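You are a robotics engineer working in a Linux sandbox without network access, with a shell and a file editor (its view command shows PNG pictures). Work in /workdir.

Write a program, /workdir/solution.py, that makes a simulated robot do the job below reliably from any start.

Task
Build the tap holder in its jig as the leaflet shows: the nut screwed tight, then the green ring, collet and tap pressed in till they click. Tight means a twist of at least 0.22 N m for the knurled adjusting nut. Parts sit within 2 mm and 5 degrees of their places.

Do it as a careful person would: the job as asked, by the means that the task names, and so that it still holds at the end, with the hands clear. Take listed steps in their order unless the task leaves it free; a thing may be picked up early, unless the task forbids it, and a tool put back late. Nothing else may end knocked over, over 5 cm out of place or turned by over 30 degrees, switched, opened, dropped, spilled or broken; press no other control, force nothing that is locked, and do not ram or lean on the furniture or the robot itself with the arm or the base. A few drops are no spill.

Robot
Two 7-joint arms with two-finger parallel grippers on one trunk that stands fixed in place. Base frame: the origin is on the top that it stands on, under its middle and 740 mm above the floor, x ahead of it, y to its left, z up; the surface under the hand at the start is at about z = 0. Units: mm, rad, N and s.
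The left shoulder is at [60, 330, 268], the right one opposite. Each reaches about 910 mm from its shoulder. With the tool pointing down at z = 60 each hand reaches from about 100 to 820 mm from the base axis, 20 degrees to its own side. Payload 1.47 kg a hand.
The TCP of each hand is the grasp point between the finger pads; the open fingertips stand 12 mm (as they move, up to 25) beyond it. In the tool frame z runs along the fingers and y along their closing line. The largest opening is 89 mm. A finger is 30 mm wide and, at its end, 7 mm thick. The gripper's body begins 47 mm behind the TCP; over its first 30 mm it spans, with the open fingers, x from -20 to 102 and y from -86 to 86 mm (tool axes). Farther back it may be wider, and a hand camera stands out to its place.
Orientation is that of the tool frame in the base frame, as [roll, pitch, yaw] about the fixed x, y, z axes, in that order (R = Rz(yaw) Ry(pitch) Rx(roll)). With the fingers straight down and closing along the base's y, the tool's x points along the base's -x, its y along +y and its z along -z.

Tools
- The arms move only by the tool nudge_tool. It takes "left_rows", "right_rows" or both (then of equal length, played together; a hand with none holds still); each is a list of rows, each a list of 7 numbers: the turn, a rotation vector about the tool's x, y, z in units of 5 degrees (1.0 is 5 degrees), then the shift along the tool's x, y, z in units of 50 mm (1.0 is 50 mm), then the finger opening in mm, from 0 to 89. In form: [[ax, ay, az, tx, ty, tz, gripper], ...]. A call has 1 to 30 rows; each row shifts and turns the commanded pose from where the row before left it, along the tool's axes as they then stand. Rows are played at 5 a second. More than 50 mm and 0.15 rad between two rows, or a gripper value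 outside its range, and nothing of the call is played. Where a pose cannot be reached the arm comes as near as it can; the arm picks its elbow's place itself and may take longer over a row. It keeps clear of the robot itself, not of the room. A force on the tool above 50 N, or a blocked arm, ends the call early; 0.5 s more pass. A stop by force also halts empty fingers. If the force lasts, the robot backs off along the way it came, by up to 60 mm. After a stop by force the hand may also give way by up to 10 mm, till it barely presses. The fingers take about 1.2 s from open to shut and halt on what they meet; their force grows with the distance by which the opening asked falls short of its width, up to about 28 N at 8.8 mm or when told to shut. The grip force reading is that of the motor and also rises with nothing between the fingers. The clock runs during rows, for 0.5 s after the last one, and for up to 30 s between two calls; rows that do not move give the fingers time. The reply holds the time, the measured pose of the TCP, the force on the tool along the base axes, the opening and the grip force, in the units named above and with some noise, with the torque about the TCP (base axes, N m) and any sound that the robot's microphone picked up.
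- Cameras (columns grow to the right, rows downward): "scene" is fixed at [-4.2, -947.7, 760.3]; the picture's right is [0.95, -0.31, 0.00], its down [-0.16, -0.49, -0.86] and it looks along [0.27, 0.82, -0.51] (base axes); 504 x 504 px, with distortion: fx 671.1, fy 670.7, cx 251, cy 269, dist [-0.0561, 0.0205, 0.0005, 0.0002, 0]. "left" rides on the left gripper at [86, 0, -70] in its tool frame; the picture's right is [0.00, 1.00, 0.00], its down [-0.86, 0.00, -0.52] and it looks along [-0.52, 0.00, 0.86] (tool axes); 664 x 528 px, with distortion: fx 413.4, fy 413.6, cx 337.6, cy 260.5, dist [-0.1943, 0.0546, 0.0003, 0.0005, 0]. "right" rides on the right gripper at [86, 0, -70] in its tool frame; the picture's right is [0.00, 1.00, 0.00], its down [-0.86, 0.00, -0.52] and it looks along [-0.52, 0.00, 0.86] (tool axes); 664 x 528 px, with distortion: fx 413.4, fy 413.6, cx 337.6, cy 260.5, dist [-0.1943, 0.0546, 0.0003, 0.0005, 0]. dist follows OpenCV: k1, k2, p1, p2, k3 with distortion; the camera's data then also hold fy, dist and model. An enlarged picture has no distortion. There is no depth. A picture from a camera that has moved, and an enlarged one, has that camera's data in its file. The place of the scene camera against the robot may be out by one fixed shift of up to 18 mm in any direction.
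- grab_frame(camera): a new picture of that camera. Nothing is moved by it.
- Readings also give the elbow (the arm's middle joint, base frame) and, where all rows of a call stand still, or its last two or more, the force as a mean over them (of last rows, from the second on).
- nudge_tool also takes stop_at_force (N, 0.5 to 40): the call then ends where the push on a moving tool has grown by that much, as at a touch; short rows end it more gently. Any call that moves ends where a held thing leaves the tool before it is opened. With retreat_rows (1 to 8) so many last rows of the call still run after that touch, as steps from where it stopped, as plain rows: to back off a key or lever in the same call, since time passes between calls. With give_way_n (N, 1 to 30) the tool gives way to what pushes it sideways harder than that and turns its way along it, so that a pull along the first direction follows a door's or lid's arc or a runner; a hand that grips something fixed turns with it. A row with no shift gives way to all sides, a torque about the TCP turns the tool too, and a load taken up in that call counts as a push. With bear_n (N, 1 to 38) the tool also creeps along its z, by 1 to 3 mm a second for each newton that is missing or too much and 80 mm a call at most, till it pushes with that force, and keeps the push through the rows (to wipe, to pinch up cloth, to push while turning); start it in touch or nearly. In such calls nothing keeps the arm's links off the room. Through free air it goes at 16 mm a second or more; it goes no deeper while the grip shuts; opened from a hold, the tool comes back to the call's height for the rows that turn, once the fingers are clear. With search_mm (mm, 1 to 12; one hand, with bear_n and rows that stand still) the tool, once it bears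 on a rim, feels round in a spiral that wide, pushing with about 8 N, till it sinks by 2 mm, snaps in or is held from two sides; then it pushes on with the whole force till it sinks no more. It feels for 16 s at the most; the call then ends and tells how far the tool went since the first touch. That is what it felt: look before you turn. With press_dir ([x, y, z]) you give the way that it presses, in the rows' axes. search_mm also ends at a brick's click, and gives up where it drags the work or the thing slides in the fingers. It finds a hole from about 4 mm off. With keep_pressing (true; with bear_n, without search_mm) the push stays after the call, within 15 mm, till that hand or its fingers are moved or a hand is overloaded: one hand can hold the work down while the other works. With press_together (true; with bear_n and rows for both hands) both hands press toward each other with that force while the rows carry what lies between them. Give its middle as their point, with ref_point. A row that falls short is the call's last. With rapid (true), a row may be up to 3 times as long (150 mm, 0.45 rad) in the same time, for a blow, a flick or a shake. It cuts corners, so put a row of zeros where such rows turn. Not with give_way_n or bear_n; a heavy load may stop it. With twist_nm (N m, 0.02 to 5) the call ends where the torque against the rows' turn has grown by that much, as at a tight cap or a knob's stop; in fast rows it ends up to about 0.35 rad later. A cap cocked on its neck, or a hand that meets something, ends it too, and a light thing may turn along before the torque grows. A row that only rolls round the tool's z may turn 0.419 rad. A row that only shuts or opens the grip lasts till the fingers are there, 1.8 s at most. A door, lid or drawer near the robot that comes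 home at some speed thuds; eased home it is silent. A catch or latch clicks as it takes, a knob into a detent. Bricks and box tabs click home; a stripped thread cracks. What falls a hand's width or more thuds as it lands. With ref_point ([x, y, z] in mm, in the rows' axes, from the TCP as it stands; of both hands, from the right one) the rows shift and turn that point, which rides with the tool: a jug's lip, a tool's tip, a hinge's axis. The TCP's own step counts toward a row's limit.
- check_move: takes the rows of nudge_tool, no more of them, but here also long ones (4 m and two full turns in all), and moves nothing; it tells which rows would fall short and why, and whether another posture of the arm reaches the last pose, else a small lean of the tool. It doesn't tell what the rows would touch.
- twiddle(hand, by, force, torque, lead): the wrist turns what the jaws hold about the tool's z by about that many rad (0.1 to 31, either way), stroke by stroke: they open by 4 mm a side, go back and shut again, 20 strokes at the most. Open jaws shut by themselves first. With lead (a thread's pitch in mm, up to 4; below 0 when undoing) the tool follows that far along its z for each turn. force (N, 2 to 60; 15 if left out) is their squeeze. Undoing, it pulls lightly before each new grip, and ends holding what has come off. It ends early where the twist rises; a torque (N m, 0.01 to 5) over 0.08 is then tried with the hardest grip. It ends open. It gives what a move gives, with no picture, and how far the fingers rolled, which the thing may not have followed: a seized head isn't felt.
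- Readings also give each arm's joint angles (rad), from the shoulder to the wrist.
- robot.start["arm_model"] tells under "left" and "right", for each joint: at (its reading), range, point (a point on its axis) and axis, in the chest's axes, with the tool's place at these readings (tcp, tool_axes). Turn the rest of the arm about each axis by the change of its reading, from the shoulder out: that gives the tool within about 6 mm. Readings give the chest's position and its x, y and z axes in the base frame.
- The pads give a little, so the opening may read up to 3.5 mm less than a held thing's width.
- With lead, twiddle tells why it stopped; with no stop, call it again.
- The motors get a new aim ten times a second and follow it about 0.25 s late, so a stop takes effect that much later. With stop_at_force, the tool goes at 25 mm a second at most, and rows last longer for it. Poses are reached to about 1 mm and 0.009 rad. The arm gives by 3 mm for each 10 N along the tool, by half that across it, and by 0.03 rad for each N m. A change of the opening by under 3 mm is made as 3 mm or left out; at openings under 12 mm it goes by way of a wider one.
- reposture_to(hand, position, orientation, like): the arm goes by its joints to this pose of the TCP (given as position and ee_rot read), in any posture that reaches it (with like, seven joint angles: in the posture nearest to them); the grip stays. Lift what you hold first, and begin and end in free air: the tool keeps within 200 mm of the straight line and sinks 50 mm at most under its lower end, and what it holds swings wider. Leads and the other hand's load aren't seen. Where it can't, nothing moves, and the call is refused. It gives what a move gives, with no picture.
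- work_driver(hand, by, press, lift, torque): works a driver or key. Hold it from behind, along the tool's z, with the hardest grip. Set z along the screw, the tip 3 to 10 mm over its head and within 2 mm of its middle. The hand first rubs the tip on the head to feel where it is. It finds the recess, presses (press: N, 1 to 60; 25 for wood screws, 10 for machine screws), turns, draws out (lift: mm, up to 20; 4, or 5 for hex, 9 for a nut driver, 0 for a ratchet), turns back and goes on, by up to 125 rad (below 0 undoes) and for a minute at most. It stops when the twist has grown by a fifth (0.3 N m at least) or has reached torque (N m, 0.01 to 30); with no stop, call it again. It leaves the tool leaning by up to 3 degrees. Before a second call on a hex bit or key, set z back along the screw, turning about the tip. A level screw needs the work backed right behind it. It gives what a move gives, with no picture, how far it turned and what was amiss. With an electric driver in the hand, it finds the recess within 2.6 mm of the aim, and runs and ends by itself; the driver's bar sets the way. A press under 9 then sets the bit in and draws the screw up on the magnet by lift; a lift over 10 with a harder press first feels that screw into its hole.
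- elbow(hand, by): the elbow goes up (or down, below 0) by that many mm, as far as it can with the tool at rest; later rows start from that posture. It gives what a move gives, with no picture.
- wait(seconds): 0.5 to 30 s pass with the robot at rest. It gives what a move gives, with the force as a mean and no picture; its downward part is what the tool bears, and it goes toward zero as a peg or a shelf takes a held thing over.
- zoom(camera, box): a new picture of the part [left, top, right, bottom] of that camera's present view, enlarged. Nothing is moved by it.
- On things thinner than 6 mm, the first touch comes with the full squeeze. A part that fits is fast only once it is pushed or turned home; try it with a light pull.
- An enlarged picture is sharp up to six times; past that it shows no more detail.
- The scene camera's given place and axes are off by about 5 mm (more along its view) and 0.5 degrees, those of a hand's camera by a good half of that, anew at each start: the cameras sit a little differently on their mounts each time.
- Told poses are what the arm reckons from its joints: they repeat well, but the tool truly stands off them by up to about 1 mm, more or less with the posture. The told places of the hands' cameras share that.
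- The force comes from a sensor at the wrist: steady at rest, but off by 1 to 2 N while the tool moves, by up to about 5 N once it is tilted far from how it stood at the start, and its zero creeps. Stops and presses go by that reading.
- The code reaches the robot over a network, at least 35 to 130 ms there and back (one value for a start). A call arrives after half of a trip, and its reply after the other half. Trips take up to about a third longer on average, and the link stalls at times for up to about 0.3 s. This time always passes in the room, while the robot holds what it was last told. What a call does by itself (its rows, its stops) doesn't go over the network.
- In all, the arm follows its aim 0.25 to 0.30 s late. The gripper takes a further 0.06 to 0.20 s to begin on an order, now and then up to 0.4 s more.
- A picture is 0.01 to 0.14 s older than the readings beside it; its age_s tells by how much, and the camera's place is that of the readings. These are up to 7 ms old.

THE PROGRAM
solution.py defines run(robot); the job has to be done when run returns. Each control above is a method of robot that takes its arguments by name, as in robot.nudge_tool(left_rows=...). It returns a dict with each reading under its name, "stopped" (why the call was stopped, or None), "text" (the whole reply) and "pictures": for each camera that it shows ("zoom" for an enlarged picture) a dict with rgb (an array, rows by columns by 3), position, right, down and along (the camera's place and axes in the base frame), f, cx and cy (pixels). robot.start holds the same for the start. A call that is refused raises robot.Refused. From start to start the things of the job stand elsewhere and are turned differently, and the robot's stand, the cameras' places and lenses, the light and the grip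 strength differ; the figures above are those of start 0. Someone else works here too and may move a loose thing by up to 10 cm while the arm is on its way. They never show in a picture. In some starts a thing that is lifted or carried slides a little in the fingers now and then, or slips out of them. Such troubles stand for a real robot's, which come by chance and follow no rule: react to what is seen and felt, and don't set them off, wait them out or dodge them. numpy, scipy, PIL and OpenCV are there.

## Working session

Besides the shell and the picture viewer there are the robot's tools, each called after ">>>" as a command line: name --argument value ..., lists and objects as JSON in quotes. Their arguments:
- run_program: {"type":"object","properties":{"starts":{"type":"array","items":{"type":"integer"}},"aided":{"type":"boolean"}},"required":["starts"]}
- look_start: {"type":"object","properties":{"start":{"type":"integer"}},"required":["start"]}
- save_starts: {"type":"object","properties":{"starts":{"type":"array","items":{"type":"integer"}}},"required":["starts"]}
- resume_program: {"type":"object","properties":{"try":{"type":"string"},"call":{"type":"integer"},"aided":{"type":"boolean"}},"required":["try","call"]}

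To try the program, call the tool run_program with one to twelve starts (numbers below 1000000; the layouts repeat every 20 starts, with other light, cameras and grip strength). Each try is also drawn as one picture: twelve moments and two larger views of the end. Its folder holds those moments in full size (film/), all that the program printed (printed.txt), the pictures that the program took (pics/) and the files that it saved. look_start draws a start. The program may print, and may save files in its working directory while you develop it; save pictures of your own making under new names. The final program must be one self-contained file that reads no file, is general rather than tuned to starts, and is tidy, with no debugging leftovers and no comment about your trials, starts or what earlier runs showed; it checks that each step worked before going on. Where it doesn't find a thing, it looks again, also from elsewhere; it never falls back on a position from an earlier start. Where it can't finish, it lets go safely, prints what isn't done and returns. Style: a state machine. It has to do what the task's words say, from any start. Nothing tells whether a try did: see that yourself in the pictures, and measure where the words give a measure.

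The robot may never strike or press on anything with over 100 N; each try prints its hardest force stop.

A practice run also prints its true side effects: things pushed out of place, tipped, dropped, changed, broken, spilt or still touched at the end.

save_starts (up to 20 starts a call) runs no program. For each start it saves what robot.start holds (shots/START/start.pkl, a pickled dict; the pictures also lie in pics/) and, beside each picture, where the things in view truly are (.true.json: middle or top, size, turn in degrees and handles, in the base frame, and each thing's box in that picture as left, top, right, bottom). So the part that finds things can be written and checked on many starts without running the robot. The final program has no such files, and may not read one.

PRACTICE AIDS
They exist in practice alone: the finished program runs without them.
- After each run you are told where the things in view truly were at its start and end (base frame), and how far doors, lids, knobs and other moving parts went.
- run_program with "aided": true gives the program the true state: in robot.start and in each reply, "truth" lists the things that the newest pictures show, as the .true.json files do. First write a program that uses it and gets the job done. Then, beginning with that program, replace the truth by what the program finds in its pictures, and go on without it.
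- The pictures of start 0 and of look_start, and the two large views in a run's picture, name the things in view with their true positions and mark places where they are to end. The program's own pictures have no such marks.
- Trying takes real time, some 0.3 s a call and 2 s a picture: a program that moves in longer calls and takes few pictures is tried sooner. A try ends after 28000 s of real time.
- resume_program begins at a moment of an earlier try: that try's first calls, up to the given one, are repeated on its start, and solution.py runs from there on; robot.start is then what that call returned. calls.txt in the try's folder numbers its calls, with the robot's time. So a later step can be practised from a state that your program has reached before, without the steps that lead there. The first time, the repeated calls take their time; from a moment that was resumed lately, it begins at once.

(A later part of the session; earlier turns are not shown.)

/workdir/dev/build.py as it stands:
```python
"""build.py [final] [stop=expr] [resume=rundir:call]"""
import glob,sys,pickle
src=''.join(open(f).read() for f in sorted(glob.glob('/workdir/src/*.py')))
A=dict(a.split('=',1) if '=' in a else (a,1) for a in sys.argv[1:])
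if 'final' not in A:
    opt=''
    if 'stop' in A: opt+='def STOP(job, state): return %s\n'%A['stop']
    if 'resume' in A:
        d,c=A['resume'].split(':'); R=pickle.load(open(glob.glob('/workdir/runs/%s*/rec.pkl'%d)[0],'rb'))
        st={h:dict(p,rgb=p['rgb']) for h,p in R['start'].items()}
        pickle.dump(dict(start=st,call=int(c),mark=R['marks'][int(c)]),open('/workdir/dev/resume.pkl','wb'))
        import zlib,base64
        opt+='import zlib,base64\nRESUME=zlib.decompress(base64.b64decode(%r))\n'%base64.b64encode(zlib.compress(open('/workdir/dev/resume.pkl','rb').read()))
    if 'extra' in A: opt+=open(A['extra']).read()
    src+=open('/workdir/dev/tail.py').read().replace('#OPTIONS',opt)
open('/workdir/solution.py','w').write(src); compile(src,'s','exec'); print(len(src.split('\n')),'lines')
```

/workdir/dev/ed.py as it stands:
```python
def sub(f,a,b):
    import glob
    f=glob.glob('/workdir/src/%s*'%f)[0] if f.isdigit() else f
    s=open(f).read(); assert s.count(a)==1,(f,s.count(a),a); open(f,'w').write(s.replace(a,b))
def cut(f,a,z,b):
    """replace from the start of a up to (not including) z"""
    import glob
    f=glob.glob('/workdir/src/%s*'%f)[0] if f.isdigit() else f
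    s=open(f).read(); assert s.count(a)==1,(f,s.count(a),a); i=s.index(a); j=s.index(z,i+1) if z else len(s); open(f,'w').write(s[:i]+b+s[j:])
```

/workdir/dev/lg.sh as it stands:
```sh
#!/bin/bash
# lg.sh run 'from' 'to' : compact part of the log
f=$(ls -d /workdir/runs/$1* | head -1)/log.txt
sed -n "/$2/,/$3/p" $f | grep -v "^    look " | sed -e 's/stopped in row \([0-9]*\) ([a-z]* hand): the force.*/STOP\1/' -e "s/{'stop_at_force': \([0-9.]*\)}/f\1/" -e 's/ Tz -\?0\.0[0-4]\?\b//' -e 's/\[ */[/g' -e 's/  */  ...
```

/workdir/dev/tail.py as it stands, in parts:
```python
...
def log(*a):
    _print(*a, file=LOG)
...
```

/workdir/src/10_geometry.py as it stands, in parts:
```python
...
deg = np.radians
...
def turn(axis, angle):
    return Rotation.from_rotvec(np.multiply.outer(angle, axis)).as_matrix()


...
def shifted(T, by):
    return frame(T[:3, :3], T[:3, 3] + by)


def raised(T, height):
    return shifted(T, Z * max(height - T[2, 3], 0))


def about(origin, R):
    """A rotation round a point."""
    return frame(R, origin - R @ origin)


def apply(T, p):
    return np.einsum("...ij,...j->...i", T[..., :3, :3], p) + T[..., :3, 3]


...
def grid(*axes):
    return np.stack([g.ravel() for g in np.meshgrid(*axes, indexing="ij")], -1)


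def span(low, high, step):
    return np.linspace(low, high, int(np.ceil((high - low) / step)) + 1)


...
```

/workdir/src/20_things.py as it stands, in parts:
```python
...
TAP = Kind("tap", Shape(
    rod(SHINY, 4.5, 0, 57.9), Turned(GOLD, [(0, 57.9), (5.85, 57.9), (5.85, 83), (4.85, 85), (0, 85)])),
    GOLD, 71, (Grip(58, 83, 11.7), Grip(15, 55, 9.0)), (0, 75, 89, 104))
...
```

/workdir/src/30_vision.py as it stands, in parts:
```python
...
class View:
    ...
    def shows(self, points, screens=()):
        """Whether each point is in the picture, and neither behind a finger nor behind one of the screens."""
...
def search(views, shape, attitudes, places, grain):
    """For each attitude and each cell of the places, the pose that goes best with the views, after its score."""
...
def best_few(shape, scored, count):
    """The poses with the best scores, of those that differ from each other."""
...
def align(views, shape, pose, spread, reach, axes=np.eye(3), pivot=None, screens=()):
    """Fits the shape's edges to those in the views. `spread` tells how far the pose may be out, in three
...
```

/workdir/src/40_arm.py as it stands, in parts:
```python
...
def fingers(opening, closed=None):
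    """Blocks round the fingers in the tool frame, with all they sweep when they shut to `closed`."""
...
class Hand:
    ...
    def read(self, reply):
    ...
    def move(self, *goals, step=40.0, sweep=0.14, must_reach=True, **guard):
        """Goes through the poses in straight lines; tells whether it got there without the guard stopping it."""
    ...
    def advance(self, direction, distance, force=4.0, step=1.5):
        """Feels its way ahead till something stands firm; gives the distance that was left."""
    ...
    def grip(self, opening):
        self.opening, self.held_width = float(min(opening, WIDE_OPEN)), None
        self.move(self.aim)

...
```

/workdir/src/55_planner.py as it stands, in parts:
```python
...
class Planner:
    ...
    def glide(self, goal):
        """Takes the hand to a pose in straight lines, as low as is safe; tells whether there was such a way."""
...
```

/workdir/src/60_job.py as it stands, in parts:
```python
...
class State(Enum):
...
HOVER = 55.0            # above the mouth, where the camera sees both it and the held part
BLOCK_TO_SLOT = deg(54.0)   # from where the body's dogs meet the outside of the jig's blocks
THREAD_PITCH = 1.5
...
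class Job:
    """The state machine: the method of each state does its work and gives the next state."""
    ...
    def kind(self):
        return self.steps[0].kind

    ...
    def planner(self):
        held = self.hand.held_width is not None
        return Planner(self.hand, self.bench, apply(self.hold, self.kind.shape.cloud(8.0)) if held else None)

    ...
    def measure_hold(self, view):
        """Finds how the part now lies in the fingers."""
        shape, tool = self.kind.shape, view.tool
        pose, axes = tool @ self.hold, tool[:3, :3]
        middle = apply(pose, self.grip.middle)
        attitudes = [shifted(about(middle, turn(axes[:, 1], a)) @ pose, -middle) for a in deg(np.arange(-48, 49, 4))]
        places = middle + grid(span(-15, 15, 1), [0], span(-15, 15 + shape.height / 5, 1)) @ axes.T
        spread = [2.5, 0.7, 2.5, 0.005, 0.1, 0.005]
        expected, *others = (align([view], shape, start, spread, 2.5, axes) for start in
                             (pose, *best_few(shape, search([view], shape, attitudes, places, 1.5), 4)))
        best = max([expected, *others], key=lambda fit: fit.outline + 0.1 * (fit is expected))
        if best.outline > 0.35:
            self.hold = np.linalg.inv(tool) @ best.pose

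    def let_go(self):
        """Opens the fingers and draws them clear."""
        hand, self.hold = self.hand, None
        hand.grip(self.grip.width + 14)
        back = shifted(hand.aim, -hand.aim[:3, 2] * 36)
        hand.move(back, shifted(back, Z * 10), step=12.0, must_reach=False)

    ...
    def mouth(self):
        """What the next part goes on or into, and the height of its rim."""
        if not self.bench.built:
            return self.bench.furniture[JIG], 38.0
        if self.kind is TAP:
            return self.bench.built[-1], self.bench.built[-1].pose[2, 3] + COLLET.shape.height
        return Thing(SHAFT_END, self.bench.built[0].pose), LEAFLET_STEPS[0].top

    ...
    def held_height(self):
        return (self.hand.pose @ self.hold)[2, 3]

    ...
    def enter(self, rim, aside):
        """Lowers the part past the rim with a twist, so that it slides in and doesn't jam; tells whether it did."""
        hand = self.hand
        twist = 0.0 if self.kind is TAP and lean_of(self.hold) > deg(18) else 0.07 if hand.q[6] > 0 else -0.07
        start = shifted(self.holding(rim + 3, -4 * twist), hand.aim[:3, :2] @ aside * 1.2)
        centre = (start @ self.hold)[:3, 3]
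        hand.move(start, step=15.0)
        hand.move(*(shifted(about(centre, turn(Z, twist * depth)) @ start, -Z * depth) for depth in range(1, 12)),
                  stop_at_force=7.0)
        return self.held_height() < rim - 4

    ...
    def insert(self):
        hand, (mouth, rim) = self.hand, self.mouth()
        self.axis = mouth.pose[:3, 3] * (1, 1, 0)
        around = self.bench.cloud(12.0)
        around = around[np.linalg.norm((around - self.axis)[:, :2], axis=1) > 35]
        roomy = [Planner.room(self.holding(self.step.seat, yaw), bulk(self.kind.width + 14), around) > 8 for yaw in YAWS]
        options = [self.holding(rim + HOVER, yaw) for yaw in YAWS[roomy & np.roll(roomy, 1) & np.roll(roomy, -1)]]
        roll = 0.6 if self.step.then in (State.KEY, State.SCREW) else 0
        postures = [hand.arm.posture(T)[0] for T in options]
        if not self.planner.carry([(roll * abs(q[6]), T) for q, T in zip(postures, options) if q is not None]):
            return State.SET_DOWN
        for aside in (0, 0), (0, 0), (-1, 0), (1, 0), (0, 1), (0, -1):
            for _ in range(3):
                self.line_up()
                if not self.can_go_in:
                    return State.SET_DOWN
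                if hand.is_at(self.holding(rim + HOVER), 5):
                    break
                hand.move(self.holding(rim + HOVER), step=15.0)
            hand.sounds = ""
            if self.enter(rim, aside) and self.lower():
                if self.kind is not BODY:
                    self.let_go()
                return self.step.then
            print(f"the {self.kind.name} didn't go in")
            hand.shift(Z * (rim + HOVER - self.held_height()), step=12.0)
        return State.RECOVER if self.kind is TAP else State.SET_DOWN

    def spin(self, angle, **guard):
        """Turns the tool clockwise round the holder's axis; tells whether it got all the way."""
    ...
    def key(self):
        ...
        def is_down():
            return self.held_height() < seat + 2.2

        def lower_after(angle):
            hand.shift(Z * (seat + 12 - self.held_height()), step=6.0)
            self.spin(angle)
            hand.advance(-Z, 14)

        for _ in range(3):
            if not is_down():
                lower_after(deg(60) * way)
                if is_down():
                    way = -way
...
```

```bash
cd /workdir && python3 - <<'E'
exec(open('/workdir/dev/ed.py').read())
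cut('60','        """Finds how the part now lies in the fingers."""','    def let_go','''        """Finds how the part now lies in the fingers. One picture tells little about its distance, so it is
        taken to have slid along the fingers or turned between them, unless a shift across them plainly shows."""
        shape, tool, pivot = self.kind.shape, view.tool, self.grip.middle
        pose, axes = tool @ self.hold, tool[:3, :3]
        middle = apply(pose, pivot)
        attitudes = [shifted(about(middle, turn(axes[:, 1], a)) @ pose, -middle) for a in deg(span(-48, 48, 4))]

        def fits(across, spread):
            places = middle + grid(span(-across, across, 1), [0], span(-15, 15 + shape.height / 5, 1)) @ axes.T
            starts = pose, *best_few(shape, search([view], shape, attitudes, places, 1.5), 4)
            return [align([view], shape, start, spread, 2.5, axes, pivot) for start in starts]

        unmoved, *slid = fits(0, [0.2, 0.7, 2.5, 0.005, 0.03, 0.005])
        best = max(unmoved, *slid, *fits(15, [2.5, 0.7, 2.5, 0.005, 0.1, 0.005]),
                   key=lambda fit: fit.outline + 0.14 * (fit is unmoved) + 0.1 * (fit in slid))
        if best.outline > 0.35:
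            self.hold = np.linalg.inv(tool) @ best.pose

''')
sub('60','''        for aside in (0, 0), (0, 0), (-1, 0), (1, 0), (0, 1), (0, -1):
''','''        for aside in ASIDES if self.kind is TAP else ASIDES[:6]:
''')
sub('60','''        return State.RECOVER if self.kind is TAP else State.SET_DOWN

    def spin''','''        return State.SET_DOWN

    def spin''')
sub('60','''BLOCK_TO_SLOT =''','''ASIDES = 1.2 * np.array([(0, 0), (0, 0), (-1, 0), (1, 0), (0, 1), (0, -1), (-2, 0), (2, 0), (-3.5, 0), (3.5, 0)])
BLOCK_TO_SLOT =''')
sub('60','hand.aim[:3, :2] @ aside * 1.2)','hand.aim[:3, :2] @ aside)')
E
N=60 dev/lg.sh 031_start119 '== INSERT holder' '== FIND friction' | cut -c1-140
```

```text
== INSERT holder body call 87 clock 158 tries 2 real 233 cpu 44
 #89 l n9 [302.5 45.1 185.4] r[-0.2 -12.1 120. ] w22.9 F [-0.3 1. -3.1] 
 carry True t0.1
 hold [13.44 0.33 91.97] [-0.21 -0.01 -0.98] was [13.83 0. 91.61] [-0.21 0. -0.98] [0.64 0.63 0.14 0.18 0.18]
 mouth size120 [299.5 50.4 22.6] ax[0. -0. 1.] (0.59 0.82) [0.59 0.59 0.59 0.58 0.58]
 #91 l n4 [303.9 46.3 134. ] r[-0.3 -12.2 136.2] w22.9 F [-0.3 0.9 -3. ] 
 #92 l n11 [300.1 43.8 123.1] r[-0.3 -12. 91.9] w22.9 F [0. 0.8 -3.2] f7.0 
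 #93 l n12 [300. 44.5 113.7] r[-0.3 -12. 91.9] w22.9 F [-0.2 0.7 -2.7] f4.0 STOP9
 #94 l n6 [299.8 44.2 113.7] r[-0.3 -12. 91.9] w22.9 F [0. 0.5 -3. ] f4.0 STOP3
== KEY holder body call 94 clock 169 tries 2 real 249 cpu 45
 #95 l n2 [300.1 43.5 119.5] r[-0.3 -12. 92. ] w22.9 F [-0.3 0.9 -3.2] 
 #96 l n10 [295.1 46.5 119.7] r[-0.2 -12.1 32. ] w22.9 F [-0.4 0.1 -3.2] 
 #97 l n10 [295. 46.8 107.9] r[-0.3 -12.1 32. ] w22.9 F [-0.2 -0.3 -2.8] f4.0 STOP10
 #98 l n2 [294.9 46.6 107.9] r[-0.3 -12.1 32. ] w22.9 F [-0.1 0.1 -2.7] f4.0 STOP2
 #99 l n1 [294.8 46.7 108.9] r[-0.3 -12.2 32. ] w22.9 F [-0.2 0.1 -2.9] 
 #100 l n30 [299.4 43.1 108.4] r[0. -12.5 79.3] w22.9 F [-3.1 2.9 -1.5] {'twist_nm': 0.12} 
 #101 l n26 [300.2 43.3 109.1] r[-0.1 -12.5 89.8] w22.9 F [-0.7 1. -3.1] {'twist_nm': 0.12} stopped in row 9 (left hand): the torque grew by
 #102 l n9 [298.3 44.1 108.7] r[-0.2 -12.5 75.8] w22.9 F [-0.3 0.4 -3.2] {'twist_nm': 0.12} 
 #103 l n2 [298.3 43.8 120.1] r[-0.3 -12.6 75.7] w22.9 F [0.2 0.6 -2.9] 
 #104 l n11 [305.3 46.4 120.2] r[0. -12.2 143.4] w22.9 F [-1.5 -1.5 -3.3] 
 #105 l n10 [305.4 46.8 111.5] r[0. -12.3 143.4] w22.9 F [-0.4 -0.4 -2.8] f4.0 STOP9
 #106 l n4 [305.4 46.7 111.3] r[0. -12.3 143.3] w22.9 F [-0.2 0.1 -2.9] f4.0 STOP2
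 #107 l n2 [305.6 46.5 119.6] r[-0. -12.5 143.3] w22.9 F [-1.4 -0.8 -3.1] 
 #108 l n1 [305.4 46.5 119.6] r[0.1 -12.6 140.8] w22.9 F [-0.7 0.4 -3.1] 
 #109 l n10 [305. 46.6 112. ] r[-0. -12.4 140.8] w22.9 F [0. 0. -2.7] f4.0 STOP8
 #110 l n5 [305.3 46.2 111.9] r[-0. -12.4 140.8] w22.9 F [0.4 0. -2.9] f4.0 STOP3
 #111 l n2 [305.7 46.1 119.7] r[-0. -12.6 140.8] w22.9 F [-1.7 -0.5 -3.1] 
 #112 l n1 [305.8 46.7 119.7] r[-0.1 -12.7 145.7] w22.9 F [-1.3 -1.3 -2.9] 
 #113 l n10 [305.5 47.5 112.3] r[0.1 -12.4 145.8] w22.9 F [-0.5 -1.3 -3.4] f4.0 STOP7
 #114 l n5 [305.5 47.3 112.3] r[-0.1 -12.5 145.8] w22.9 F [-0.4 -0.1 -2.6] f4.0 STOP2
 #115 l n2 [305.6 47.4 119.4] r[0.2 -12.5 145.7] w22.9 F [-1.4 -1.8 -3.6] 
 #116 l n2 [305.3 46.6 120. ] r[0.1 -12.5 138.3] w22.9 F [-0.6 -0.4 -2.7] 
 #117 l n10 [304.8 46.1 112.9] r[0. -12.4 138.3] w22.9 F [0.4 0.1 -3.1] f4.0 STOP7
 #118 l n5 [304.9 46.1 112.9] r[0. -12.4 138.3] w22.9 F [0. 0. -2.6] f4.0 STOP2
 #119 l n2 [305.3 46.6 119.5] r[0.1 -12.4 138.3] w22.9 F [-0.2 -0.4 -3.1] 
 #120 l n2 [306. 47.2 119.6] r[-0. -12.5 148.4] w22.9 F [-0.8 -2.2 -3.1] 
 #121 l n10 [305.7 47.4 113.3] r[0.1 -12.5 148.4] w22.9 F [0. -0.6 -3.1] f4.0 STOP7
 #122 l n6 [305.5 47.4 113. ] r[-0. -12.5 148.3] w22.9 F [-1.3 -0.4 -1.6] f4.0 STOP3
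 !! the body's dogs didn't find the slots
 #123 l n7 [305.5 48. 186.2] r[-0. -12.5 148.3] w22.9 F [0.1 0.6 -2.9] 
== INSERT holder body call 123 clock 218 tries 2 real 311 cpu 45
 #125 l n3 [305.1 46.9 186. ] r[-0.7 -12.1 148.4] w22.9 F [0.3 0.4 -2.9] 
 carry True t0.1
 hold [13.33 0.88 92.34] [-0.21 -0.01 -0.98] was [13.44 0.33 91.97] [-0.21 -0.01 -0.98] [0.61 0.6 0.17 0.18 0.17]
 mouth size120 [299.6 49.9 23. ] ax[-0. -0. 1.] (0.59 0.71) [0.59 0.59 0.58 0.58 0.57]
 #127 l n4 [304.4 45.2 133.8] r[-0.7 -12. 132.5] w22.9 F [0.6 0.8 -2.9] 
 #128 l n11 [306.3 49.3 123. ] r[-0.7 -12. 176.5] w22.9 F [-0.7 0.1 -2.7] f7.0 
 #129 l n12 [306.2 49.1 114.9] r[-0.7 -12. 176.4] w22.9 F [0.2 0.2 -2.4] f4.0 STOP8
 #130 l n6 [306.1 49.1 114.9] r[-0.7 -12. 176.4] w22.9 F [0.1 0.2 -2.5] f4.0 STOP3
== KEY holder body call 130 clock 228 tries 2 real 327 cpu 46
 #131 l n1 [305.9 49.4 120.1] r[-0.7 -12. 176.4] w22.9 F [0. 0.4 -2.9] 
 #132 l n10 [303.8 55.9 120.2] r[-0.7 -12.1 -123.6] w22.9 F [-0.3 -0.7 -2.6] 
 #133 l n10 [303.6 55.7 108.3] r[-0.6 -12.1 -123.7] w22.9 F [0.3 -1.2 -2.2] f4.0 STOP10
 #134 l n2 [303.5 55.5 108.1] r[-0.6 -12.2 -123.7] w22.9 F [0.1 -1.4 -2.4] f4.0 STOP2
 #135 l n1 [303.4 55.4 109.1] r[-0.6 -12.1 -123.7] w22.9 F [0.1 -0.9 -2.5] 
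 #136 l n30 [306.8 51.2 109.2] r[-0.5 -11.9 -164.9] w22.9 F [0.1 -0.4 -2.5] {'twist_nm': 0.12} stopped in row 28 (left hand): the torque gre
 #137 l n9 [306.4 52.7 108.8] r[-0.6 -11.9 -151.1] w22.9 F [-0.4 -0.4 -2.3] {'twist_nm': 0.12} 
 #138 l n2 [305.7 53.1 120.5] r[-0.6 -11.9 -151.1] w22.9 F [-0.4 -0.4 -2.8] 
 #139 l n11 [304.9 44.7 120.4] r[-0.4 -11.9 141.5] w22.9 F [-0.1 0.7 -2.8] 
 #140 l n10 [304.7 45.1 108.3] r[-0.4 -11.9 141.7] w22.9 F [0.1 0.4 -2.5] f4.0 STOP10
```

```bash
cd /workdir && for r in 031_start115 028_start80; do N=400 dev/lg.sh $r '== KEY holder' "dogs didn" | awk '/== KEY/{n++} n==1' | grep -E "twist|==|!!|f4.0" | sed -e "s/{'twist_nm': 0.12}/TW/" -e 's/stopped in row \([0-9]*\).*/STOP\1/' -e 's/ w[0-9.]* F \[[^]]*\]//' | cut -c1-90 | head -42; done
```

```text
== KEY holder body call 94 clock 161 tries 2 real 255 cpu 46
 #97 l n10 [350.2 0.7 113.9] r[0.2 -0.4 -132.1] f4.0 STOP8
 #98 l n5 [350.2 0.8 113.9] r[0.2 -0.4 -132.1] f4.0 STOP3
 #101 l n10 [348.9 0.5 113.9] r[0.2 -0.5 -71.8] f4.0 STOP7
 #102 l n6 [348.9 0.5 113.9] r[0.2 -0.5 -71.8] f4.0 STOP3
 #105 l n10 [350.8 0.5 120.6] r[0.2 -1. -12.1] f4.0 STOP4
 !! the body's dogs didn't find the slots
== KEY holder body call 153 clock 246 tries 6 real 299 cpu 61
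 #155 l n30 [345.5 96.6 105.4] r[0. -11.9 46.2] TW 
 #156 l n26 [342.6 100.9 105.7] r[0. -11.9 5.4] TW 
 !! the body's dogs didn't find the slots
```

```bash
cd /workdir && N=34 dev/lg.sh 031_start115 '== INSERT holder' '== FIND friction' | cut -c1-130; echo; N=60 dev/lg.sh 031_start117 '== GRASP holder' '== KEY' | grep -v "repos\| n[12] " | cut -c1-130 | head -30
```

```text
== INSERT holder body call 87 clock 149 tries 2 real 238 cpu 45
 #89 l n10 [349.7 0.3 186. ] r[0.1 0.1 140.1] w22.7 F [0. -0.2 -2.5] 
 carry True t0.1
 hold [-0.22 0.02 92.98] [-0. 0.01 -1. ] was [-0.07 0. 92.52] [0. 0. -1.] [0.75 0.75 0.27 0.22 0.38]
 mouth size120 [349.6 0.4 23. ] ax[-0. -0. 1.] (0.61 0.78) [0.61 0.61 0.61 0.61 0.61]
 #91 l n4 [351.3 0. 134.8] r[0.5 -0.1 124. ] w22.7 F [0.5 -0.4 -2.3] 
 #92 l n11 [349.9 0.6 123.6] r[0.4 -0.2 168.1] w22.7 F [0.3 -0.2 -2.8] f7.0 
 #93 l n12 [349.9 0.7 114.4] r[0.4 -0.2 168. ] w22.7 F [0.3 -0.2 -1.8] f4.0 STOP9
 #94 l n6 [349.9 0.8 114.4] r[0.4 -0.2 168. ] w22.7 F [0.4 -0.3 -1.9] f4.0 STOP3
== KEY holder body call 94 clock 161 tries 2 real 255 cpu 46
 #95 l n1 [349.7 0.6 119.4] r[0.4 -0.2 168. ] w22.7 F [0.4 -0.4 -3. ] 
 #96 l n10 [349.9 0.8 120.5] r[0.2 -0.4 -132.1] w22.7 F [0.2 -0.1 0.4] 
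 #97 l n10 [350.2 0.7 113.9] r[0.2 -0.4 -132.1] w22.7 F [0.6 0.7 0.4] f4.0 STOP8
 #98 l n5 [350.2 0.8 113.9] r[0.2 -0.4 -132.1] w22.7 F [0.5 0.4 0.5] f4.0 STOP3
 #99 l n2 [349.4 0.3 118.6] r[0.2 -0.3 -132.1] w22.7 F [0.2 -0.1 0.1] 
 #100 l n10 [348.9 0.8 119. ] r[0.3 -0.4 -71.7] w22.7 F [0.3 -0.5 0.2] 
 #101 l n10 [348.9 0.5 113.9] r[0.2 -0.5 -71.8] w22.7 F [-0.2 0.3 0.6] f4.0 STOP7
 #102 l n6 [348.9 0.5 113.9] r[0.2 -0.5 -71.8] w22.7 F [-0.2 0.1 0.8] f4.0 STOP3
 #103 l n2 [348.7 1.1 119.3] r[0.3 -0.4 -71.8] w22.7 F [0.2 -0.3 0.3] 
 #104 l n10 [349.8 0.9 120.9] r[0.3 -0.8 -12.1] w22.7 F [0.2 1.7 2.5] Tz -0.12 
 #105 l n10 [350.8 0.5 120.6] r[0.2 -1. -12.1] w22.7 F [1.9 0.9 0.4] f4.0 STOP4
 !! the body's dogs didn't find the slots
 #106 l n6 [349.1 0.1 184. ] r[0.1 -0.8 -12.1] w22.7 F [0.3 -0.1 -2.8] 
 OFF [-1.7 -0.4 -2. ] q [2.31 1.01 -1.8 2.16 0.98 1.42 3.05] 
== INSERT holder body call 106 clock 185 tries 2 real 283 cpu 46
 check: left hand would fall short: row 2, 3, 4, 5 (row 2: the arm would meet the robot's body; short by 1.0 mm and 0.803 rad; ano
 #108 l n4 [350.2 -0.5 340.6] r[0.2 -0.8 -12. ] w22.7 F [0.2 -0.2 -2.8] 
 REFUSED reposture_to it found no way there; nothing moved
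 #109 l n2 [349.7 -0.8 420.5] r[0.2 -0.8 -12.1] w22.7 F [0.3 -0.3 -2.8] 
 REFUSED reposture_to it found no way there; nothing moved
 check: left hand would fall short: row 2, 3, 4, 5 (row 2: joint 7 at its end (1 is at the shoulder); short by 0.0 mm and 0.471 ra
 REFUSED reposture_to it found no way there; nothing moved
 OFF [-0.5 -1.3 220.5] q [1.99 0.98 -2.16 1.5 0.92 2.08 3.06] 'left hand would fall short: row 2, 3, 4, 5 (row 2: joint 7 at its e
 REFUSED reposture_to it found no way there; nothing moved

== GRASP holder body call 75 clock 132 tries 2 real 228 cpu 45
 grasp [124.4 182.4 90.8] r[0. -18. 120.] lean 18 hold [20.7 0. 89.2] open 39 w 23 cost 1.9 t0.8
 fit holder body [120.5 188.8 47.8] ax[-0. 0. 1.] (0.81 0.69) moved [-0.03 -0.33 0.26]
 #83 l n3 [130.4 171.6 127.4] r[-0. -18.1 119.9] w38.7 F [-0.1 0.2 0.2] 
 #84 l n9 [125.7 180.8 95.5] r[-0. -18.1 120. ] w38.7 F [-0.4 0.1 -0.1] f6.0 
 #85 l n4 [125. 181.4 91.6] r[-0. -18.1 119.9] w38.7 F [0.1 0.5 0.4] f4.0 
 !! the fingers missed the holder body
 #88 l n5 [135.6 162.9 158.7] r[-0. -18. 120.] w38.7 F [0.2 0.3 0.1] 
== FIND holder body call 88 clock 149 tries 3 real 241 cpu 46
 fit holder body [119.8 190.9 47. ] ax[0. 0.05 1. ] (0.04 0.03) moved [-0.11 0.45 0.09]
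 make_out None t0.4
 !! the holder body isn't where it seemed to be
 spot holder body holder body [249.2 135.7 28.3] ax[0.9 -0.33 0.29] (0.72 0.70) t2.0
 take_stock holder body [249.2 135.7 28.3] ax[0.9 -0.33 0.29] (0.72 0.70) t2.0
== FIND holder body call 104 clock 163 tries 4 real 256 cpu 49
 fit holder body [249.4 135.4 28.9] ax[0.9 -0.32 0.3 ] (0.73 0.72) moved [0. 0. 0.01]
 make_out holder body [249.4 135.4 28.9] ax[0.9 -0.32 0.3 ] (0.73 0.72) t1.5
== GRASP holder body call 113 clock 172 tries 4 real 265 cpu 51
 grasp [287.4 121.8 46.9] r[-0. 60.8 -19.8] lean 12 hold [13.9 0. 91. ] open 39 w 23 cost 2.6 t0.0
 #118 l n3 [345.5 101. 80.5] r[0.1 60.9 -19.8] w39.0 F [0.5 0.2 1.4] Tz 0.05 
 fit holder body [249.7 136.6 28.5] ax[0.9 -0.33 0.29] (0.80 0.82) moved [0.28 1.14 -0.39]
 #121 l n3 [318.5 112. 64.8] r[0.1 60.8 -19.8] w39.0 F [0.4 0.1 1.2] 
 #122 l n9 [291.4 121.4 48.3] r[0.1 60.8 -19.8] w39.0 F [0.1 0.4 1. ] Tz 0.05 f6.0 
 #123 l n3 [288.3 122.5 46. ] r[0.1 60.8 -19.8] w39.0 F [0.5 -0.3 1.3] f4.0 
 #125 l n4 [288.4 122.9 101.4] r[0.1 60.5 -19.7] w22.7 F [0.3 0.2 -1.8] 
== INSERT holder body call 125 clock 190 tries 4 real 278 cpu 51
 #126 l n3 [287.6 122.4 200.3] r[0.3 61.1 -19.6] w22.7 F [0.2 0.2 -1.3] 
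 carry True t0.1
 hold [-47.05 -0.47 112.55] [0.52 0. -0.85] was [14.87 0. 91.35] [-0.21 0. -0.98] [0.12 0.39 0.37 0.2 0.14]
 mouth size120 [349.9 0.8 22.6] ax[0. -0. 1.] (0.71 0.80) [0.71 0.71 0.71 0.71 0.7 ]
```

```bash
cd /workdir && python3 - <<'E'
exec(open('/workdir/dev/ed.py').read())
sub('60','''            hand.advance(-Z, 14)

        for _ in range(3):
            if not is_down():
                lower_after(deg(60) * way)
''','''            hand.advance(-Z, 14, 8.0)

        for angle in deg([60, 60, -90]):
            if not is_down():
                lower_after(angle * way)
''')
E
cat > /tmp/x_tap.py <<'E'
_ins = Job.insert; _n = []
def _i(self):
    if self.kind is TAP and not _n:
        _n.append(1); return State.SET_DOWN
    return _ins(self)
Job.insert = _i
E
python3 dev/build.py stop="job.tries>9" resume=031_start119:668 extra=/tmp/x_tap.py; ls runs | tail -3
```

```text
1944 lines
031_start120
031_start124
031_start127
```

>>> resume_program --try "031_start119" --call 668 --aided true

```text
start 119: the program ran to its end; ended at 1117 s after 31 calls; force stops 0; side effects: none; picture: runs/032_start119/film.png
truly, at the start (base frame, mm): holder body middle [142.0, 171.0, 48.0], turned 67.0 degrees; friction disc middle [324.0, 395.0, 22.0], turned -78.0 degrees; drive ring middle [266.0, 304.0, 25.0], turned -78.0 degrees; friction disc middle [250.0, 378.0, 22.0], turned -78.0 degrees; pressure plate middle [255.0, -188.0, 23.0], turned -86.0 degrees; wave spring middle [340.0, 320.0, 23.0], turned -78.0 degrees; wave spring middle [261.0, -263.0, 23.0], turned -86.0 degrees; slip washer middle [357.0, 246.0, 22.0], turned -78.0 degrees; knurled adjusting nut middle [249.0, -112.0, 26.0], turned -86.0 degrees;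 size ring middle [390.0, -12.0, 5.0], turned -147.0 degrees; tap collet middle [175.0, -37.0, 11.0], turned 146.0 degrees; machine tap middle [336.0, -258.0, 53.0], turned -86.0 degrees; leaflet middle [548.0, 205.0, 133.0], turned -86.0 degrees; ring board middle [303.0, 312.0, 13.0], turned -78.0 degrees; fittings board middle [293.0, -185.0, 16.0], turned -86.0 degrees
truly, at the end (base frame, mm): holder body middle [300.0, 50.0, 63.0], turned 90.0 degrees; friction disc middle [301.0, 50.0, 68.0], turned -105.0 degrees; drive ring middle [301.0, 50.0, 61.0], turned -49.0 degrees; friction disc middle [300.0, 50.0, 55.0], turned -49.0 degrees; pressure plate middle [300.0, 51.0, 72.0], turned -28.0 degrees; wave spring middle [301.0, 50.0, 77.0], turned -51.0 degrees; wave spring middle [301.0, 51.0, 82.0], turned -58.0 degrees; slip washer middle [301.0, 50.0, 86.0], turned -106.0 degrees; knurled adjusting nut middle [300.0, 50.0, 94.0], turned -93.0 degrees; size ring middle [300.0, 50.0, 106.0], turned -54.0 degrees; tap collet middle [300.0, 50.0, 109.0], turned 86.0 degrees; machine tap middle [300.0, 50.0, 140.0], turned -58.0 degrees
set_down: no place to put the part down
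the tap holder is built
```

```bash
cd /workdir && cat > dev/x_drop.py <<'E'
_ins, _lu0 = Job.insert, Job.line_up
_plan = {}
def _drop(job):
    h = job.hand; log('    DROP', job.kind.name, h.pose[:3, 3])
    job.robot.nudge_tool(**{h.name + '_rows': [[0, 0, 0, 0, 0, 0, h.width + 10]] * 4})
    h.move(h.aim)
def _i(self):
    if not _plan:
        rng = np.random.default_rng(int(abs(self.robot.start['pictures']['left']['f']) * 1000))
        _plan[0] = None
        for k in [1, *rng.choice(np.arange(2, 13), 3, replace=False)]: _plan[int(k)] = int(rng.choice(3, p=[.35, .45, .2]))
        log('PLAN', _plan)
    mode = _plan.get(len(self.steps))
    if mode in (0, 1):
        del _plan[len(self.steps)]
        if mode == 1:
            m, rim = self.mouth(); h = self.hand; z = rim + 35 + h.pose[2, 3] - self.held_height()
            goal = raised(shifted(h.aim, (m.pose - h.aim)[:3, 3] * (.5, .5, 0)), z)
            self.planner.glide(goal)
        _drop(self)
    return _ins(self)
def _l(self):
    if _plan.get(len(self.steps)) == 2:
        del _plan[len(self.steps)]; _drop(self)
    return _lu0(self)
Job.insert, Job.line_up = _i, _l
E
python3 dev/build.py stop="job.tries>11" extra=dev/x_drop.py
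```

```text
1962 lines
```

>>> run_program --starts '[141,143,145,146,149,150,153,156]' --aided true

```text
start 141: the program ran to its end; ended at 330 s after 187 calls; force stops 0; side effects: none; picture: runs/033_start141/film.png
truly, at the start (base frame, mm): holder body middle [217.0, -25.0, 48.0], turned -139.0 degrees; friction disc middle [329.0, 234.0, 22.0], turned -79.0 degrees; drive ring middle [269.0, 145.0, 25.0], turned -79.0 degrees; friction disc middle [254.0, 219.0, 22.0], turned -79.0 degrees; pressure plate middle [327.0, -231.0, 23.0], turned -89.0 degrees; wave spring middle [343.0, 159.0, 23.0], turned -79.0 degrees; wave spring middle [328.0, -307.0, 23.0], turned -89.0 degrees; slip washer middle [358.0, 85.0, 22.0], turned -79.0 degrees; knurled adjusting nut middle [326.0, -156.0, 26.0], turned -89.0 degrees; size ring middle [352.0, -403.0, 5.0], turned -80.0 degrees; tap collet middle [204.0, -352.0, 11.0], turned 116.0 degrees; machine tap middle [404.0, -306.0, 53.0], turned -89.0 degrees; leaflet middle [616.0, -5.0, 133.0], turned -90.0 degrees; fittings board middle [365.0, -231.0, 16.0], turned -89.0 degrees; ring board middle [306.0, 152.0, 13.0], turned -79.0 degrees; tap box middle [670.0, -470.0, 11.0], turned -86.0 degrees
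truly, at the end (base frame, mm): holder body middle [348.0, -39.0, 77.0], turned -155.0 degrees; friction disc middle [329.0, 234.0, 22.0], turned -79.0 degrees; drive ring middle [269.0, 145.0, 25.0], turned -79.0 degrees; friction disc middle [254.0, 219.0, 22.0], turned -79.0 degrees; pressure plate middle [327.0, -231.0, 23.0], turned -89.0 degrees; wave spring middle [343.0, 159.0, 23.0], turned -79.0 degrees; wave spring middle [328.0, -307.0, 23.0], turned -89.0 degrees; slip washer middle [358.0, 85.0, 22.0], turned -79.0 degrees; knurled adjusting nut middle [326.0, -156.0, 26.0], turned -89.0 degrees; size ring middle [352.0, -403.0, 5.0], turned -80.0 degrees; tap collet middle [204.0, -352.0, 11.0], turned 116.0 degrees; machine tap middle [404.0, -306.0, 53.0], turned -89.0 degrees
insert: the part left the fingers
the holder body isn't where it seemed to be
the holder body isn't where it seemed to be
the holder body isn't where it seemed to be
the holder body isn't where it seemed to be

start 143: the program ran to its end; ended at 303 s after 235 calls; force stops 0; side effects: none; picture: runs/033_start143/film.png
truly, at the start (base frame, mm): holder body middle [168.0, 168.0, 48.0], turned -26.0 degrees; friction disc middle [431.0, 375.0, 22.0], turned -90.0 degrees; drive ring middle [355.0, 299.0, 25.0], turned -90.0 degrees; friction disc middle [355.0, 375.0, 22.0], turned -90.0 degrees; pressure plate middle [231.0, -191.0, 23.0], turned -75.0 degrees; wave spring middle [431.0, 299.0, 23.0], turned -90.0 degrees; wave spring middle [251.0, -264.0, 23.0], turned -75.0 degrees; slip washer middle [430.0, 223.0, 22.0], turned -90.0 degrees; knurled adjusting nut middle [212.0, -117.0, 26.0], turned -75.0 degrees; size ring middle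 [227.0, 47.0, 5.0], turned -85.0 degrees; tap collet middle [256.0, -72.0, 21.0], turned 151.0 degrees; machine tap middle [324.0, -245.0, 53.0], turned -75.0 degrees; ring board middle [393.0, 299.0, 13.0], turned -90.0 degrees; leaflet middle [635.0, 170.0, 133.0], turned -77.0 degrees; fittings board middle [268.0, -181.0, 16.0], turned -75.0 degrees; screw carton middle [680.0, 610.0, 30.0], turned -82.0 degrees
truly, at the end (base frame, mm): holder body middle [349.0, 40.0, 77.0], turned 43.0 degrees; friction disc middle [431.0, 375.0, 22.0], turned -90.0 degrees; drive ring middle [355.0, 299.0, 25.0], turned -90.0 degrees; friction disc middle [355.0, 375.0, 22.0], turned -90.0 degrees; pressure plate middle [231.0, -191.0, 23.0], turned -75.0 degrees; wave spring middle [431.0, 299.0, 23.0], turned -90.0 degrees; wave spring middle [251.0, -264.0, 23.0], turned -75.0 degrees; slip washer middle [430.0, 223.0, 22.0], turned -90.0 degrees; knurled adjusting nut middle [212.0, -117.0, 26.0], turned -75.0 degrees; size ring middle [227.0, 47.0, 5.0], turned -85.0 degrees; tap collet middle [256.0, -72.0, 21.0], turned 151.0 degrees; machine tap middle [324.0, -245.0, 53.0], turned -75.0 degrees; leaflet middle [635.0, 170.0, 133.0], turned -77.0 degrees; fittings board middle [268.0, -181.0, 16.0], turned -75.0 degrees; ring board middle [393.0, 299.0, 13.0], turned -90.0 degrees
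grasp: the part left the fingers
grasp: the part left the fingers
the holder body isn't where it seemed to be
insert: the part left the fingers
the holder body isn't where it seemed to be

start 145: the program ran to its end; ended at 692 s after 474 calls; force stops 0; side effects: none; picture: runs/033_start145/film.png
truly, at the start (base frame, mm): holder body middle [211.0, -32.0, 48.0], turned 33.0 degrees; friction disc middle [280.0, 229.0, 22.0], turned -102.0 degrees; drive ring middle [190.0, 171.0, 25.0], turned -102.0 degrees; friction disc middle [206.0, 245.0, 22.0], turned -102.0 degrees; pressure plate middle [193.0, -218.0, 23.0], turned -99.0 degrees; wave spring middle [264.0, 155.0, 23.0], turned -102.0 degrees; wave spring middle [181.0, -293.0, 23.0], turned -99.0 degrees; slip washer middle [249.0, 81.0, 22.0], turned -102.0 degrees; knurled adjusting nut middle [206.0, -143.0, 26.0], turned -99.0 degrees; size ring middle [405.0, -223.0, 5.0], turned -168.0 degrees; tap collet middle [365.0, -365.0, 11.0], turned -18.0 degrees; machine tap middle [256.0, -305.0, 53.0], turned -99.0 degrees; leaflet middle [494.0, 230.0, 133.0], turned -83.0 degrees; ring board middle [227.0, 163.0, 13.0], turned -102.0 degrees; fittings board middle [231.0, -224.0, 16.0], turned -99.0 degrees
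truly, at the end (base frame, mm): holder body middle [350.0, 0.0, 63.0], turned -90.0 degrees; drive ring middle [350.0, -1.0, 62.0], turned -74.0 degrees; friction disc middle [350.0, -1.0, 68.0], turned -159.0 degrees; pressure plate middle [350.0, -1.0, 73.0], turned -127.0 degrees; wave spring middle [313.0, 85.0, 3.0], turned -143.0 degrees; wave spring middle [181.0, -293.0, 23.0], turned -99.0 degrees; slip washer middle [249.0, 81.0, 22.0], turned -102.0 degrees; knurled adjusting nut middle [206.0, -143.0, 26.0], turned -99.0 degrees; size ring middle [405.0, -223.0, 5.0], turned -168.0 degrees; tap collet middle [365.0, -365.0, 11.0], turned -18.0 degrees; machine tap middle [256.0, -305.0, 53.0], turned -99.0 degrees; ring board middle [227.0, 163.0, 13.0], turned -102.0 degrees; leaflet middle [494.0, 230.0, 133.0], turned -83.0 degrees; fittings board middle [231.0, -224.0, 16.0], turned -99.0 degrees
insert: the part left the fingers
the holder body isn't where it seemed to be
insert: the part left the fingers
insert: the part left the fingers

start 146: the program ran to its end; ended at 1394 s after 921 calls; force stops 0; side effects: none; picture: runs/033_start146/film.png
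truly, at the start (base frame, mm): holder body middle [398.0, 121.0, 48.0], turned -120.0 degrees; friction disc middle [278.0, 205.0, 22.0], turned -110.0 degrees; drive ring middle [180.0, 160.0, 25.0], turned -110.0 degrees; friction disc middle [206.0, 231.0, 22.0], turned -110.0 degrees; pressure plate middle [208.0, -203.0, 23.0], turned -88.0 degrees; wave spring middle [252.0, 134.0, 23.0], turned -110.0 degrees; wave spring middle [211.0, -279.0, 23.0], turned -88.0 degrees; slip washer middle [226.0, 62.0, 22.0], turned -110.0 degrees; knurled adjusting nut middle [205.0, -127.0, 26.0], turned -88.0 degrees; size ring middle [447.0, -195.0, 5.0], turned 46.0 degrees; tap collet middle [263.0, -45.0, 11.0], turned -118.0 degrees; machine tap middle [287.0, -276.0, 53.0], turned -88.0 degrees; fittings board middle [246.0, -201.0, 16.0], turned -88.0 degrees; ring board middle [216.0, 147.0, 13.0], turned -110.0 degrees; leaflet middle [642.0, 107.0, 133.0], turned -99.0 degrees
truly, at the end (base frame, mm): holder body middle [350.0, 0.0, 63.0], turned -89.0 degrees; friction disc middle [350.0, 0.0, 55.0], turned -82.0 degrees; drive ring middle [350.0, 0.0, 61.0], turned -82.0 degrees; friction disc middle [351.0, 0.0, 68.0], turned -82.0 degrees; pressure plate middle [351.0, 0.0, 72.0], turned -59.0 degrees; wave spring middle [350.0, 0.0, 77.0], turned -95.0 degrees; wave spring middle [351.0, 0.0, 82.0], turned -59.0 degrees; slip washer middle [350.0, 0.0, 86.0], turned -82.0 degrees; knurled adjusting nut middle [350.0, 0.0, 94.0], turned -166.0 degrees; size ring middle [350.0, 0.0, 106.0], turned 74.0 degrees; tap collet middle [350.0, 0.0, 109.0], turned 79.0 degrees; machine tap middle [455.0, -237.0, 5.0], turned -149.0 degrees; fittings board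 middle [246.0, -202.0, 16.0], turned -88.0 degrees; tap box middle [670.0, -420.0, 11.0], turned -86.0 degrees; tap box middle [715.0, -430.0, 11.0], turned -93.0 degrees; leaflet middle [642.0, 107.0, 133.0], turned -99.0 degrees
insert: the part left the fingers
insert: the part left the fingers
insert: the part left the fingers
insert: the part left the fingers
the tap isn't where it seemed to be

start 149: the program ran to its end; ended at 1249 s after 805 calls; force stops 0; side effects: none; picture: runs/033_start149/film.png
truly, at the start (base frame, mm): holder body middle [479.0, 278.0, 48.0], turned -81.0 degrees; friction disc middle [330.0, 194.0, 22.0], turned -77.0 degrees; drive ring middle [273.0, 103.0, 25.0], turned -77.0 degrees; friction disc middle [256.0, 177.0, 22.0], turned -77.0 degrees; pressure plate middle [229.0, -316.0, 23.0], turned -95.0 degrees; wave spring middle [347.0, 120.0, 23.0], turned -77.0 degrees; slip washer middle [365.0, 46.0, 22.0], turned -77.0 degrees; knurled adjusting nut middle [235.0, -241.0, 26.0], turned -95.0 degrees; size ring middle [218.0, -153.0, 5.0], turned -131.0 degrees; tap collet middle [437.0, -416.0, 11.0], turned 178.0 degrees; machine tap middle [298.0, -399.0, 53.0], turned -95.0 degrees; leaflet middle [573.0, 12.0, 133.0], turned -92.0 degrees; ring board middle [310.0, 112.0, 13.0], turned -77.0 degrees; fittings board middle [266.0, -320.0, 16.0], turned -95.0 degrees
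truly, at the end (base frame, mm): holder body middle [350.0, -100.0, 63.0], turned 91.0 degrees; friction disc middle [350.0, -100.0, 68.0], turned -49.0 degrees; drive ring middle [350.0, -100.0, 61.0], turned -103.0 degrees; pressure plate middle [350.0, -100.0, 72.0], turned -117.0 degrees; wave spring middle [350.0, -100.0, 77.0], turned -81.0 degrees; wave spring middle [351.0, -100.0, 82.0], turned -66.0 degrees; slip washer middle [350.0, -100.0, 86.0], turned -47.0 degrees; knurled adjusting nut middle [350.0, -100.0, 94.0], turned -83.0 degrees; size ring middle [350.0, -100.0, 106.0], turned -160.0 degrees; tap collet middle [350.0, -100.0, 109.0], turned -25.0 degrees; machine tap middle [350.0, -100.0, 140.0], turned -170.0 degrees
insert: the part left the fingers
the holder body isn't where it seemed to be
set_down: no place to put the part down
set_down: no place to put the part down
insert: the part left the fingers
insert: the part left the fingers
insert: the part left the fingers
the tap holder is built

start 150: the program ran to its end; ended at 805 s after 547 calls; force stops 0; side effects: none; picture: runs/033_start150/film.png
truly, at the start (base frame, mm): holder body middle [371.0, 359.0, 48.0], turned -82.0 degrees; friction disc middle [301.0, 257.0, 22.0], turned -99.0 degrees; drive ring middle [214.0, 194.0, 25.0], turned -99.0 degrees; friction disc middle [226.0, 269.0, 22.0], turned -99.0 degrees; pressure plate middle [274.0, -219.0, 23.0], turned -102.0 degrees; wave spring middle [289.0, 182.0, 23.0], turned -99.0 degrees; wave spring middle [259.0, -293.0, 23.0], turned -102.0 degrees; slip washer middle [277.0, 107.0, 22.0], turned -99.0 degrees; knurled adjusting nut middle [289.0, -144.0, 26.0], turned -102.0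 degrees; size ring middle [228.0, -58.0, 5.0], turned -42.0 degrees; tap collet middle [233.0, -163.0, 11.0], turned -109.0 degrees; machine tap middle [333.0, -308.0, 53.0], turned -102.0 degrees; leaflet middle [609.0, 174.0, 133.0], turned -97.0 degrees; ring board middle [252.0, 188.0, 13.0], turned -99.0 degrees; fittings board middle [311.0, -226.0, 16.0], turned -102.0 degrees
truly, at the end (base frame, mm): holder body middle [350.0, 0.0, 63.0], turned 90.0 degrees; friction disc middle [350.0, 0.0, 55.0], turned -71.0 degrees; drive ring middle [350.0, 0.0, 62.0], turned -71.0 degrees; friction disc middle [350.0, 0.0, 68.0], turned -72.0 degrees; pressure plate middle [350.0, 0.0, 73.0], turned -70.0 degrees; wave spring middle [335.0, 91.0, 3.0], turned -92.0 degrees; wave spring middle [259.0, -293.0, 23.0], turned -102.0 degrees; slip washer middle [277.0, 107.0, 22.0], turned -99.0 degrees; knurled adjusting nut middle [289.0, -144.0, 26.0], turned -102.0 degrees; size ring middle [220.0, -58.0, 5.0], turned -43.0 degrees; tap collet middle [211.0, -175.0, 10.0], turned 175.0 degrees; machine tap middle [333.0, -308.0, 53.0], turned -102.0 degrees; ring board middle [252.0, 188.0, 13.0], turned -99.0 degrees; leaflet middle [609.0, 174.0, 133.0], turned -97.0 degrees; fittings board middle [311.0, -226.0, 16.0], turned -102.0 degrees
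insert: the part left the fingers
the holder body isn't where it seemed to be
insert: the part left the fingers
insert: the part left the fingers

start 153: the program ran to its end; ended at 1185 s after 730 calls; force stops 0; side effects: none; picture: runs/033_start153/film.png
truly, at the start (base frame, mm): holder body middle [151.0, 111.0, 48.0], turned 1.0 degrees; friction disc middle [419.0, 219.0, 22.0], turned -96.0 degrees; drive ring middle [336.0, 151.0, 25.0], turned -96.0 degrees; friction disc middle [343.0, 227.0, 22.0], turned -96.0 degrees; pressure plate middle [207.0, -209.0, 23.0], turned -63.0 degrees; wave spring middle [411.0, 144.0, 23.0], turned -96.0 degrees; wave spring middle [241.0, -277.0, 23.0], turned -63.0 degrees; slip washer middle [404.0, 68.0, 22.0], turned -96.0 degrees; knurled adjusting nut middle [172.0, -141.0, 26.0], turned -63.0 degrees; size ring middle [219.0, -75.0, 15.0], turned -37.0 degrees; tap collet middle [206.0, -369.0, 11.0], turned -153.0 degrees; machine tap middle [309.0, -242.0, 53.0], turned -63.0 degrees; ring board middle [373.0, 147.0, 13.0], turned -96.0 degrees; fittings board middle [240.0, -192.0, 16.0], turned -63.0 degrees; leaflet middle [585.0, -55.0, 133.0], turned -93.0 degrees
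truly, at the end (base frame, mm): holder body middle [350.0, -50.0, 63.0], turned 91.0 degrees; friction disc middle [350.0, -50.0, 68.0], turned -67.0 degrees; drive ring middle [350.0, -50.0, 61.0], turned -123.0 degrees; friction disc middle [350.0, -51.0, 55.0], turned -67.0 degrees; pressure plate middle [350.0, -50.0, 72.0], turned -36.0 degrees; wave spring middle [350.0, -50.0, 77.0], turned -113.0 degrees; wave spring middle [350.0, -50.0, 82.0], turned -5.0 degrees; slip washer middle [350.0, -50.0, 86.0], turned -140.0 degrees; knurled adjusting nut middle [350.0, -50.0, 94.0], turned -100.0 degrees; size ring middle [350.0, -50.0, 106.0], turned -8.0 degrees; tap collet middle [350.0, -50.0, 109.0], turned -86.0 degrees; machine tap middle [350.0, -50.0, 140.0], turned -81.0 degrees
insert: the part left the fingers
the holder body isn't where it seemed to be
insert: the part left the fingers
insert: the part left the fingers
insert: the part left the fingers
the tap holder is built

start 156: the program ran to its end; ended at 1265 s after 793 calls; force stops 0; side effects: none; picture: runs/033_start156/film.png
truly, at the start (base frame, mm): holder body middle [247.0, 388.0, 48.0], turned 75.0 degrees; friction disc middle [340.0, 274.0, 22.0], turned -82.0 degrees; drive ring middle [275.0, 189.0, 25.0], turned -82.0 degrees; friction disc middle [265.0, 264.0, 22.0], turned -82.0 degrees; pressure plate middle [184.0, -177.0, 23.0], turned -95.0 degrees; wave spring middle [351.0, 199.0, 23.0], turned -82.0 degrees; wave spring middle [178.0, -253.0, 23.0], turned -95.0 degrees; slip washer middle [361.0, 124.0, 22.0], turned -82.0 degrees; knurled adjusting nut middle [190.0, -102.0, 26.0], turned -95.0 degrees; tap collet middle [456.0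, -15.0, 11.0], turned 149.0 degrees; machine tap middle [254.0, -259.0, 53.0], turned -95.0 degrees; ring board middle [313.0, 194.0, 13.0], turned -82.0 degrees; leaflet middle [639.0, 90.0, 133.0], turned -92.0 degrees; fittings board middle [222.0, -180.0, 16.0], turned -95.0 degrees; tap box middle [670.0, -420.0, 11.0], turned -86.0 degrees
truly, at the end (base frame, mm): friction disc middle [351.0, 0.0, 55.0], turned -109.0 degrees; drive ring middle [351.0, 0.0, 61.0], turned -54.0 degrees; wave spring middle [350.0, 0.0, 77.0], turned -112.0 degrees; slip washer middle [350.0, 0.0, 86.0], turned -57.0 degrees; tap collet middle [527.0, -76.0, 10.0], turned -25.0 degrees; leaflet middle [641.0, 90.0, 133.0], turned -91.0 degrees; fittings board middle [222.0, -180.0, 16.0], turned -95.0 degrees; ring board middle [313.0, 194.0, 13.0], turned -82.0 degrees
the holder body seems to have moved
the holder body isn't where it seemed to be
insert: the part left the fingers
the holder body isn't where it seemed to be
insert: the part left the fingers
insert: the part left the fingers
the green ring didn't go in
the collet isn't where it seemed to be
the collet isn't where it seemed to be
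```

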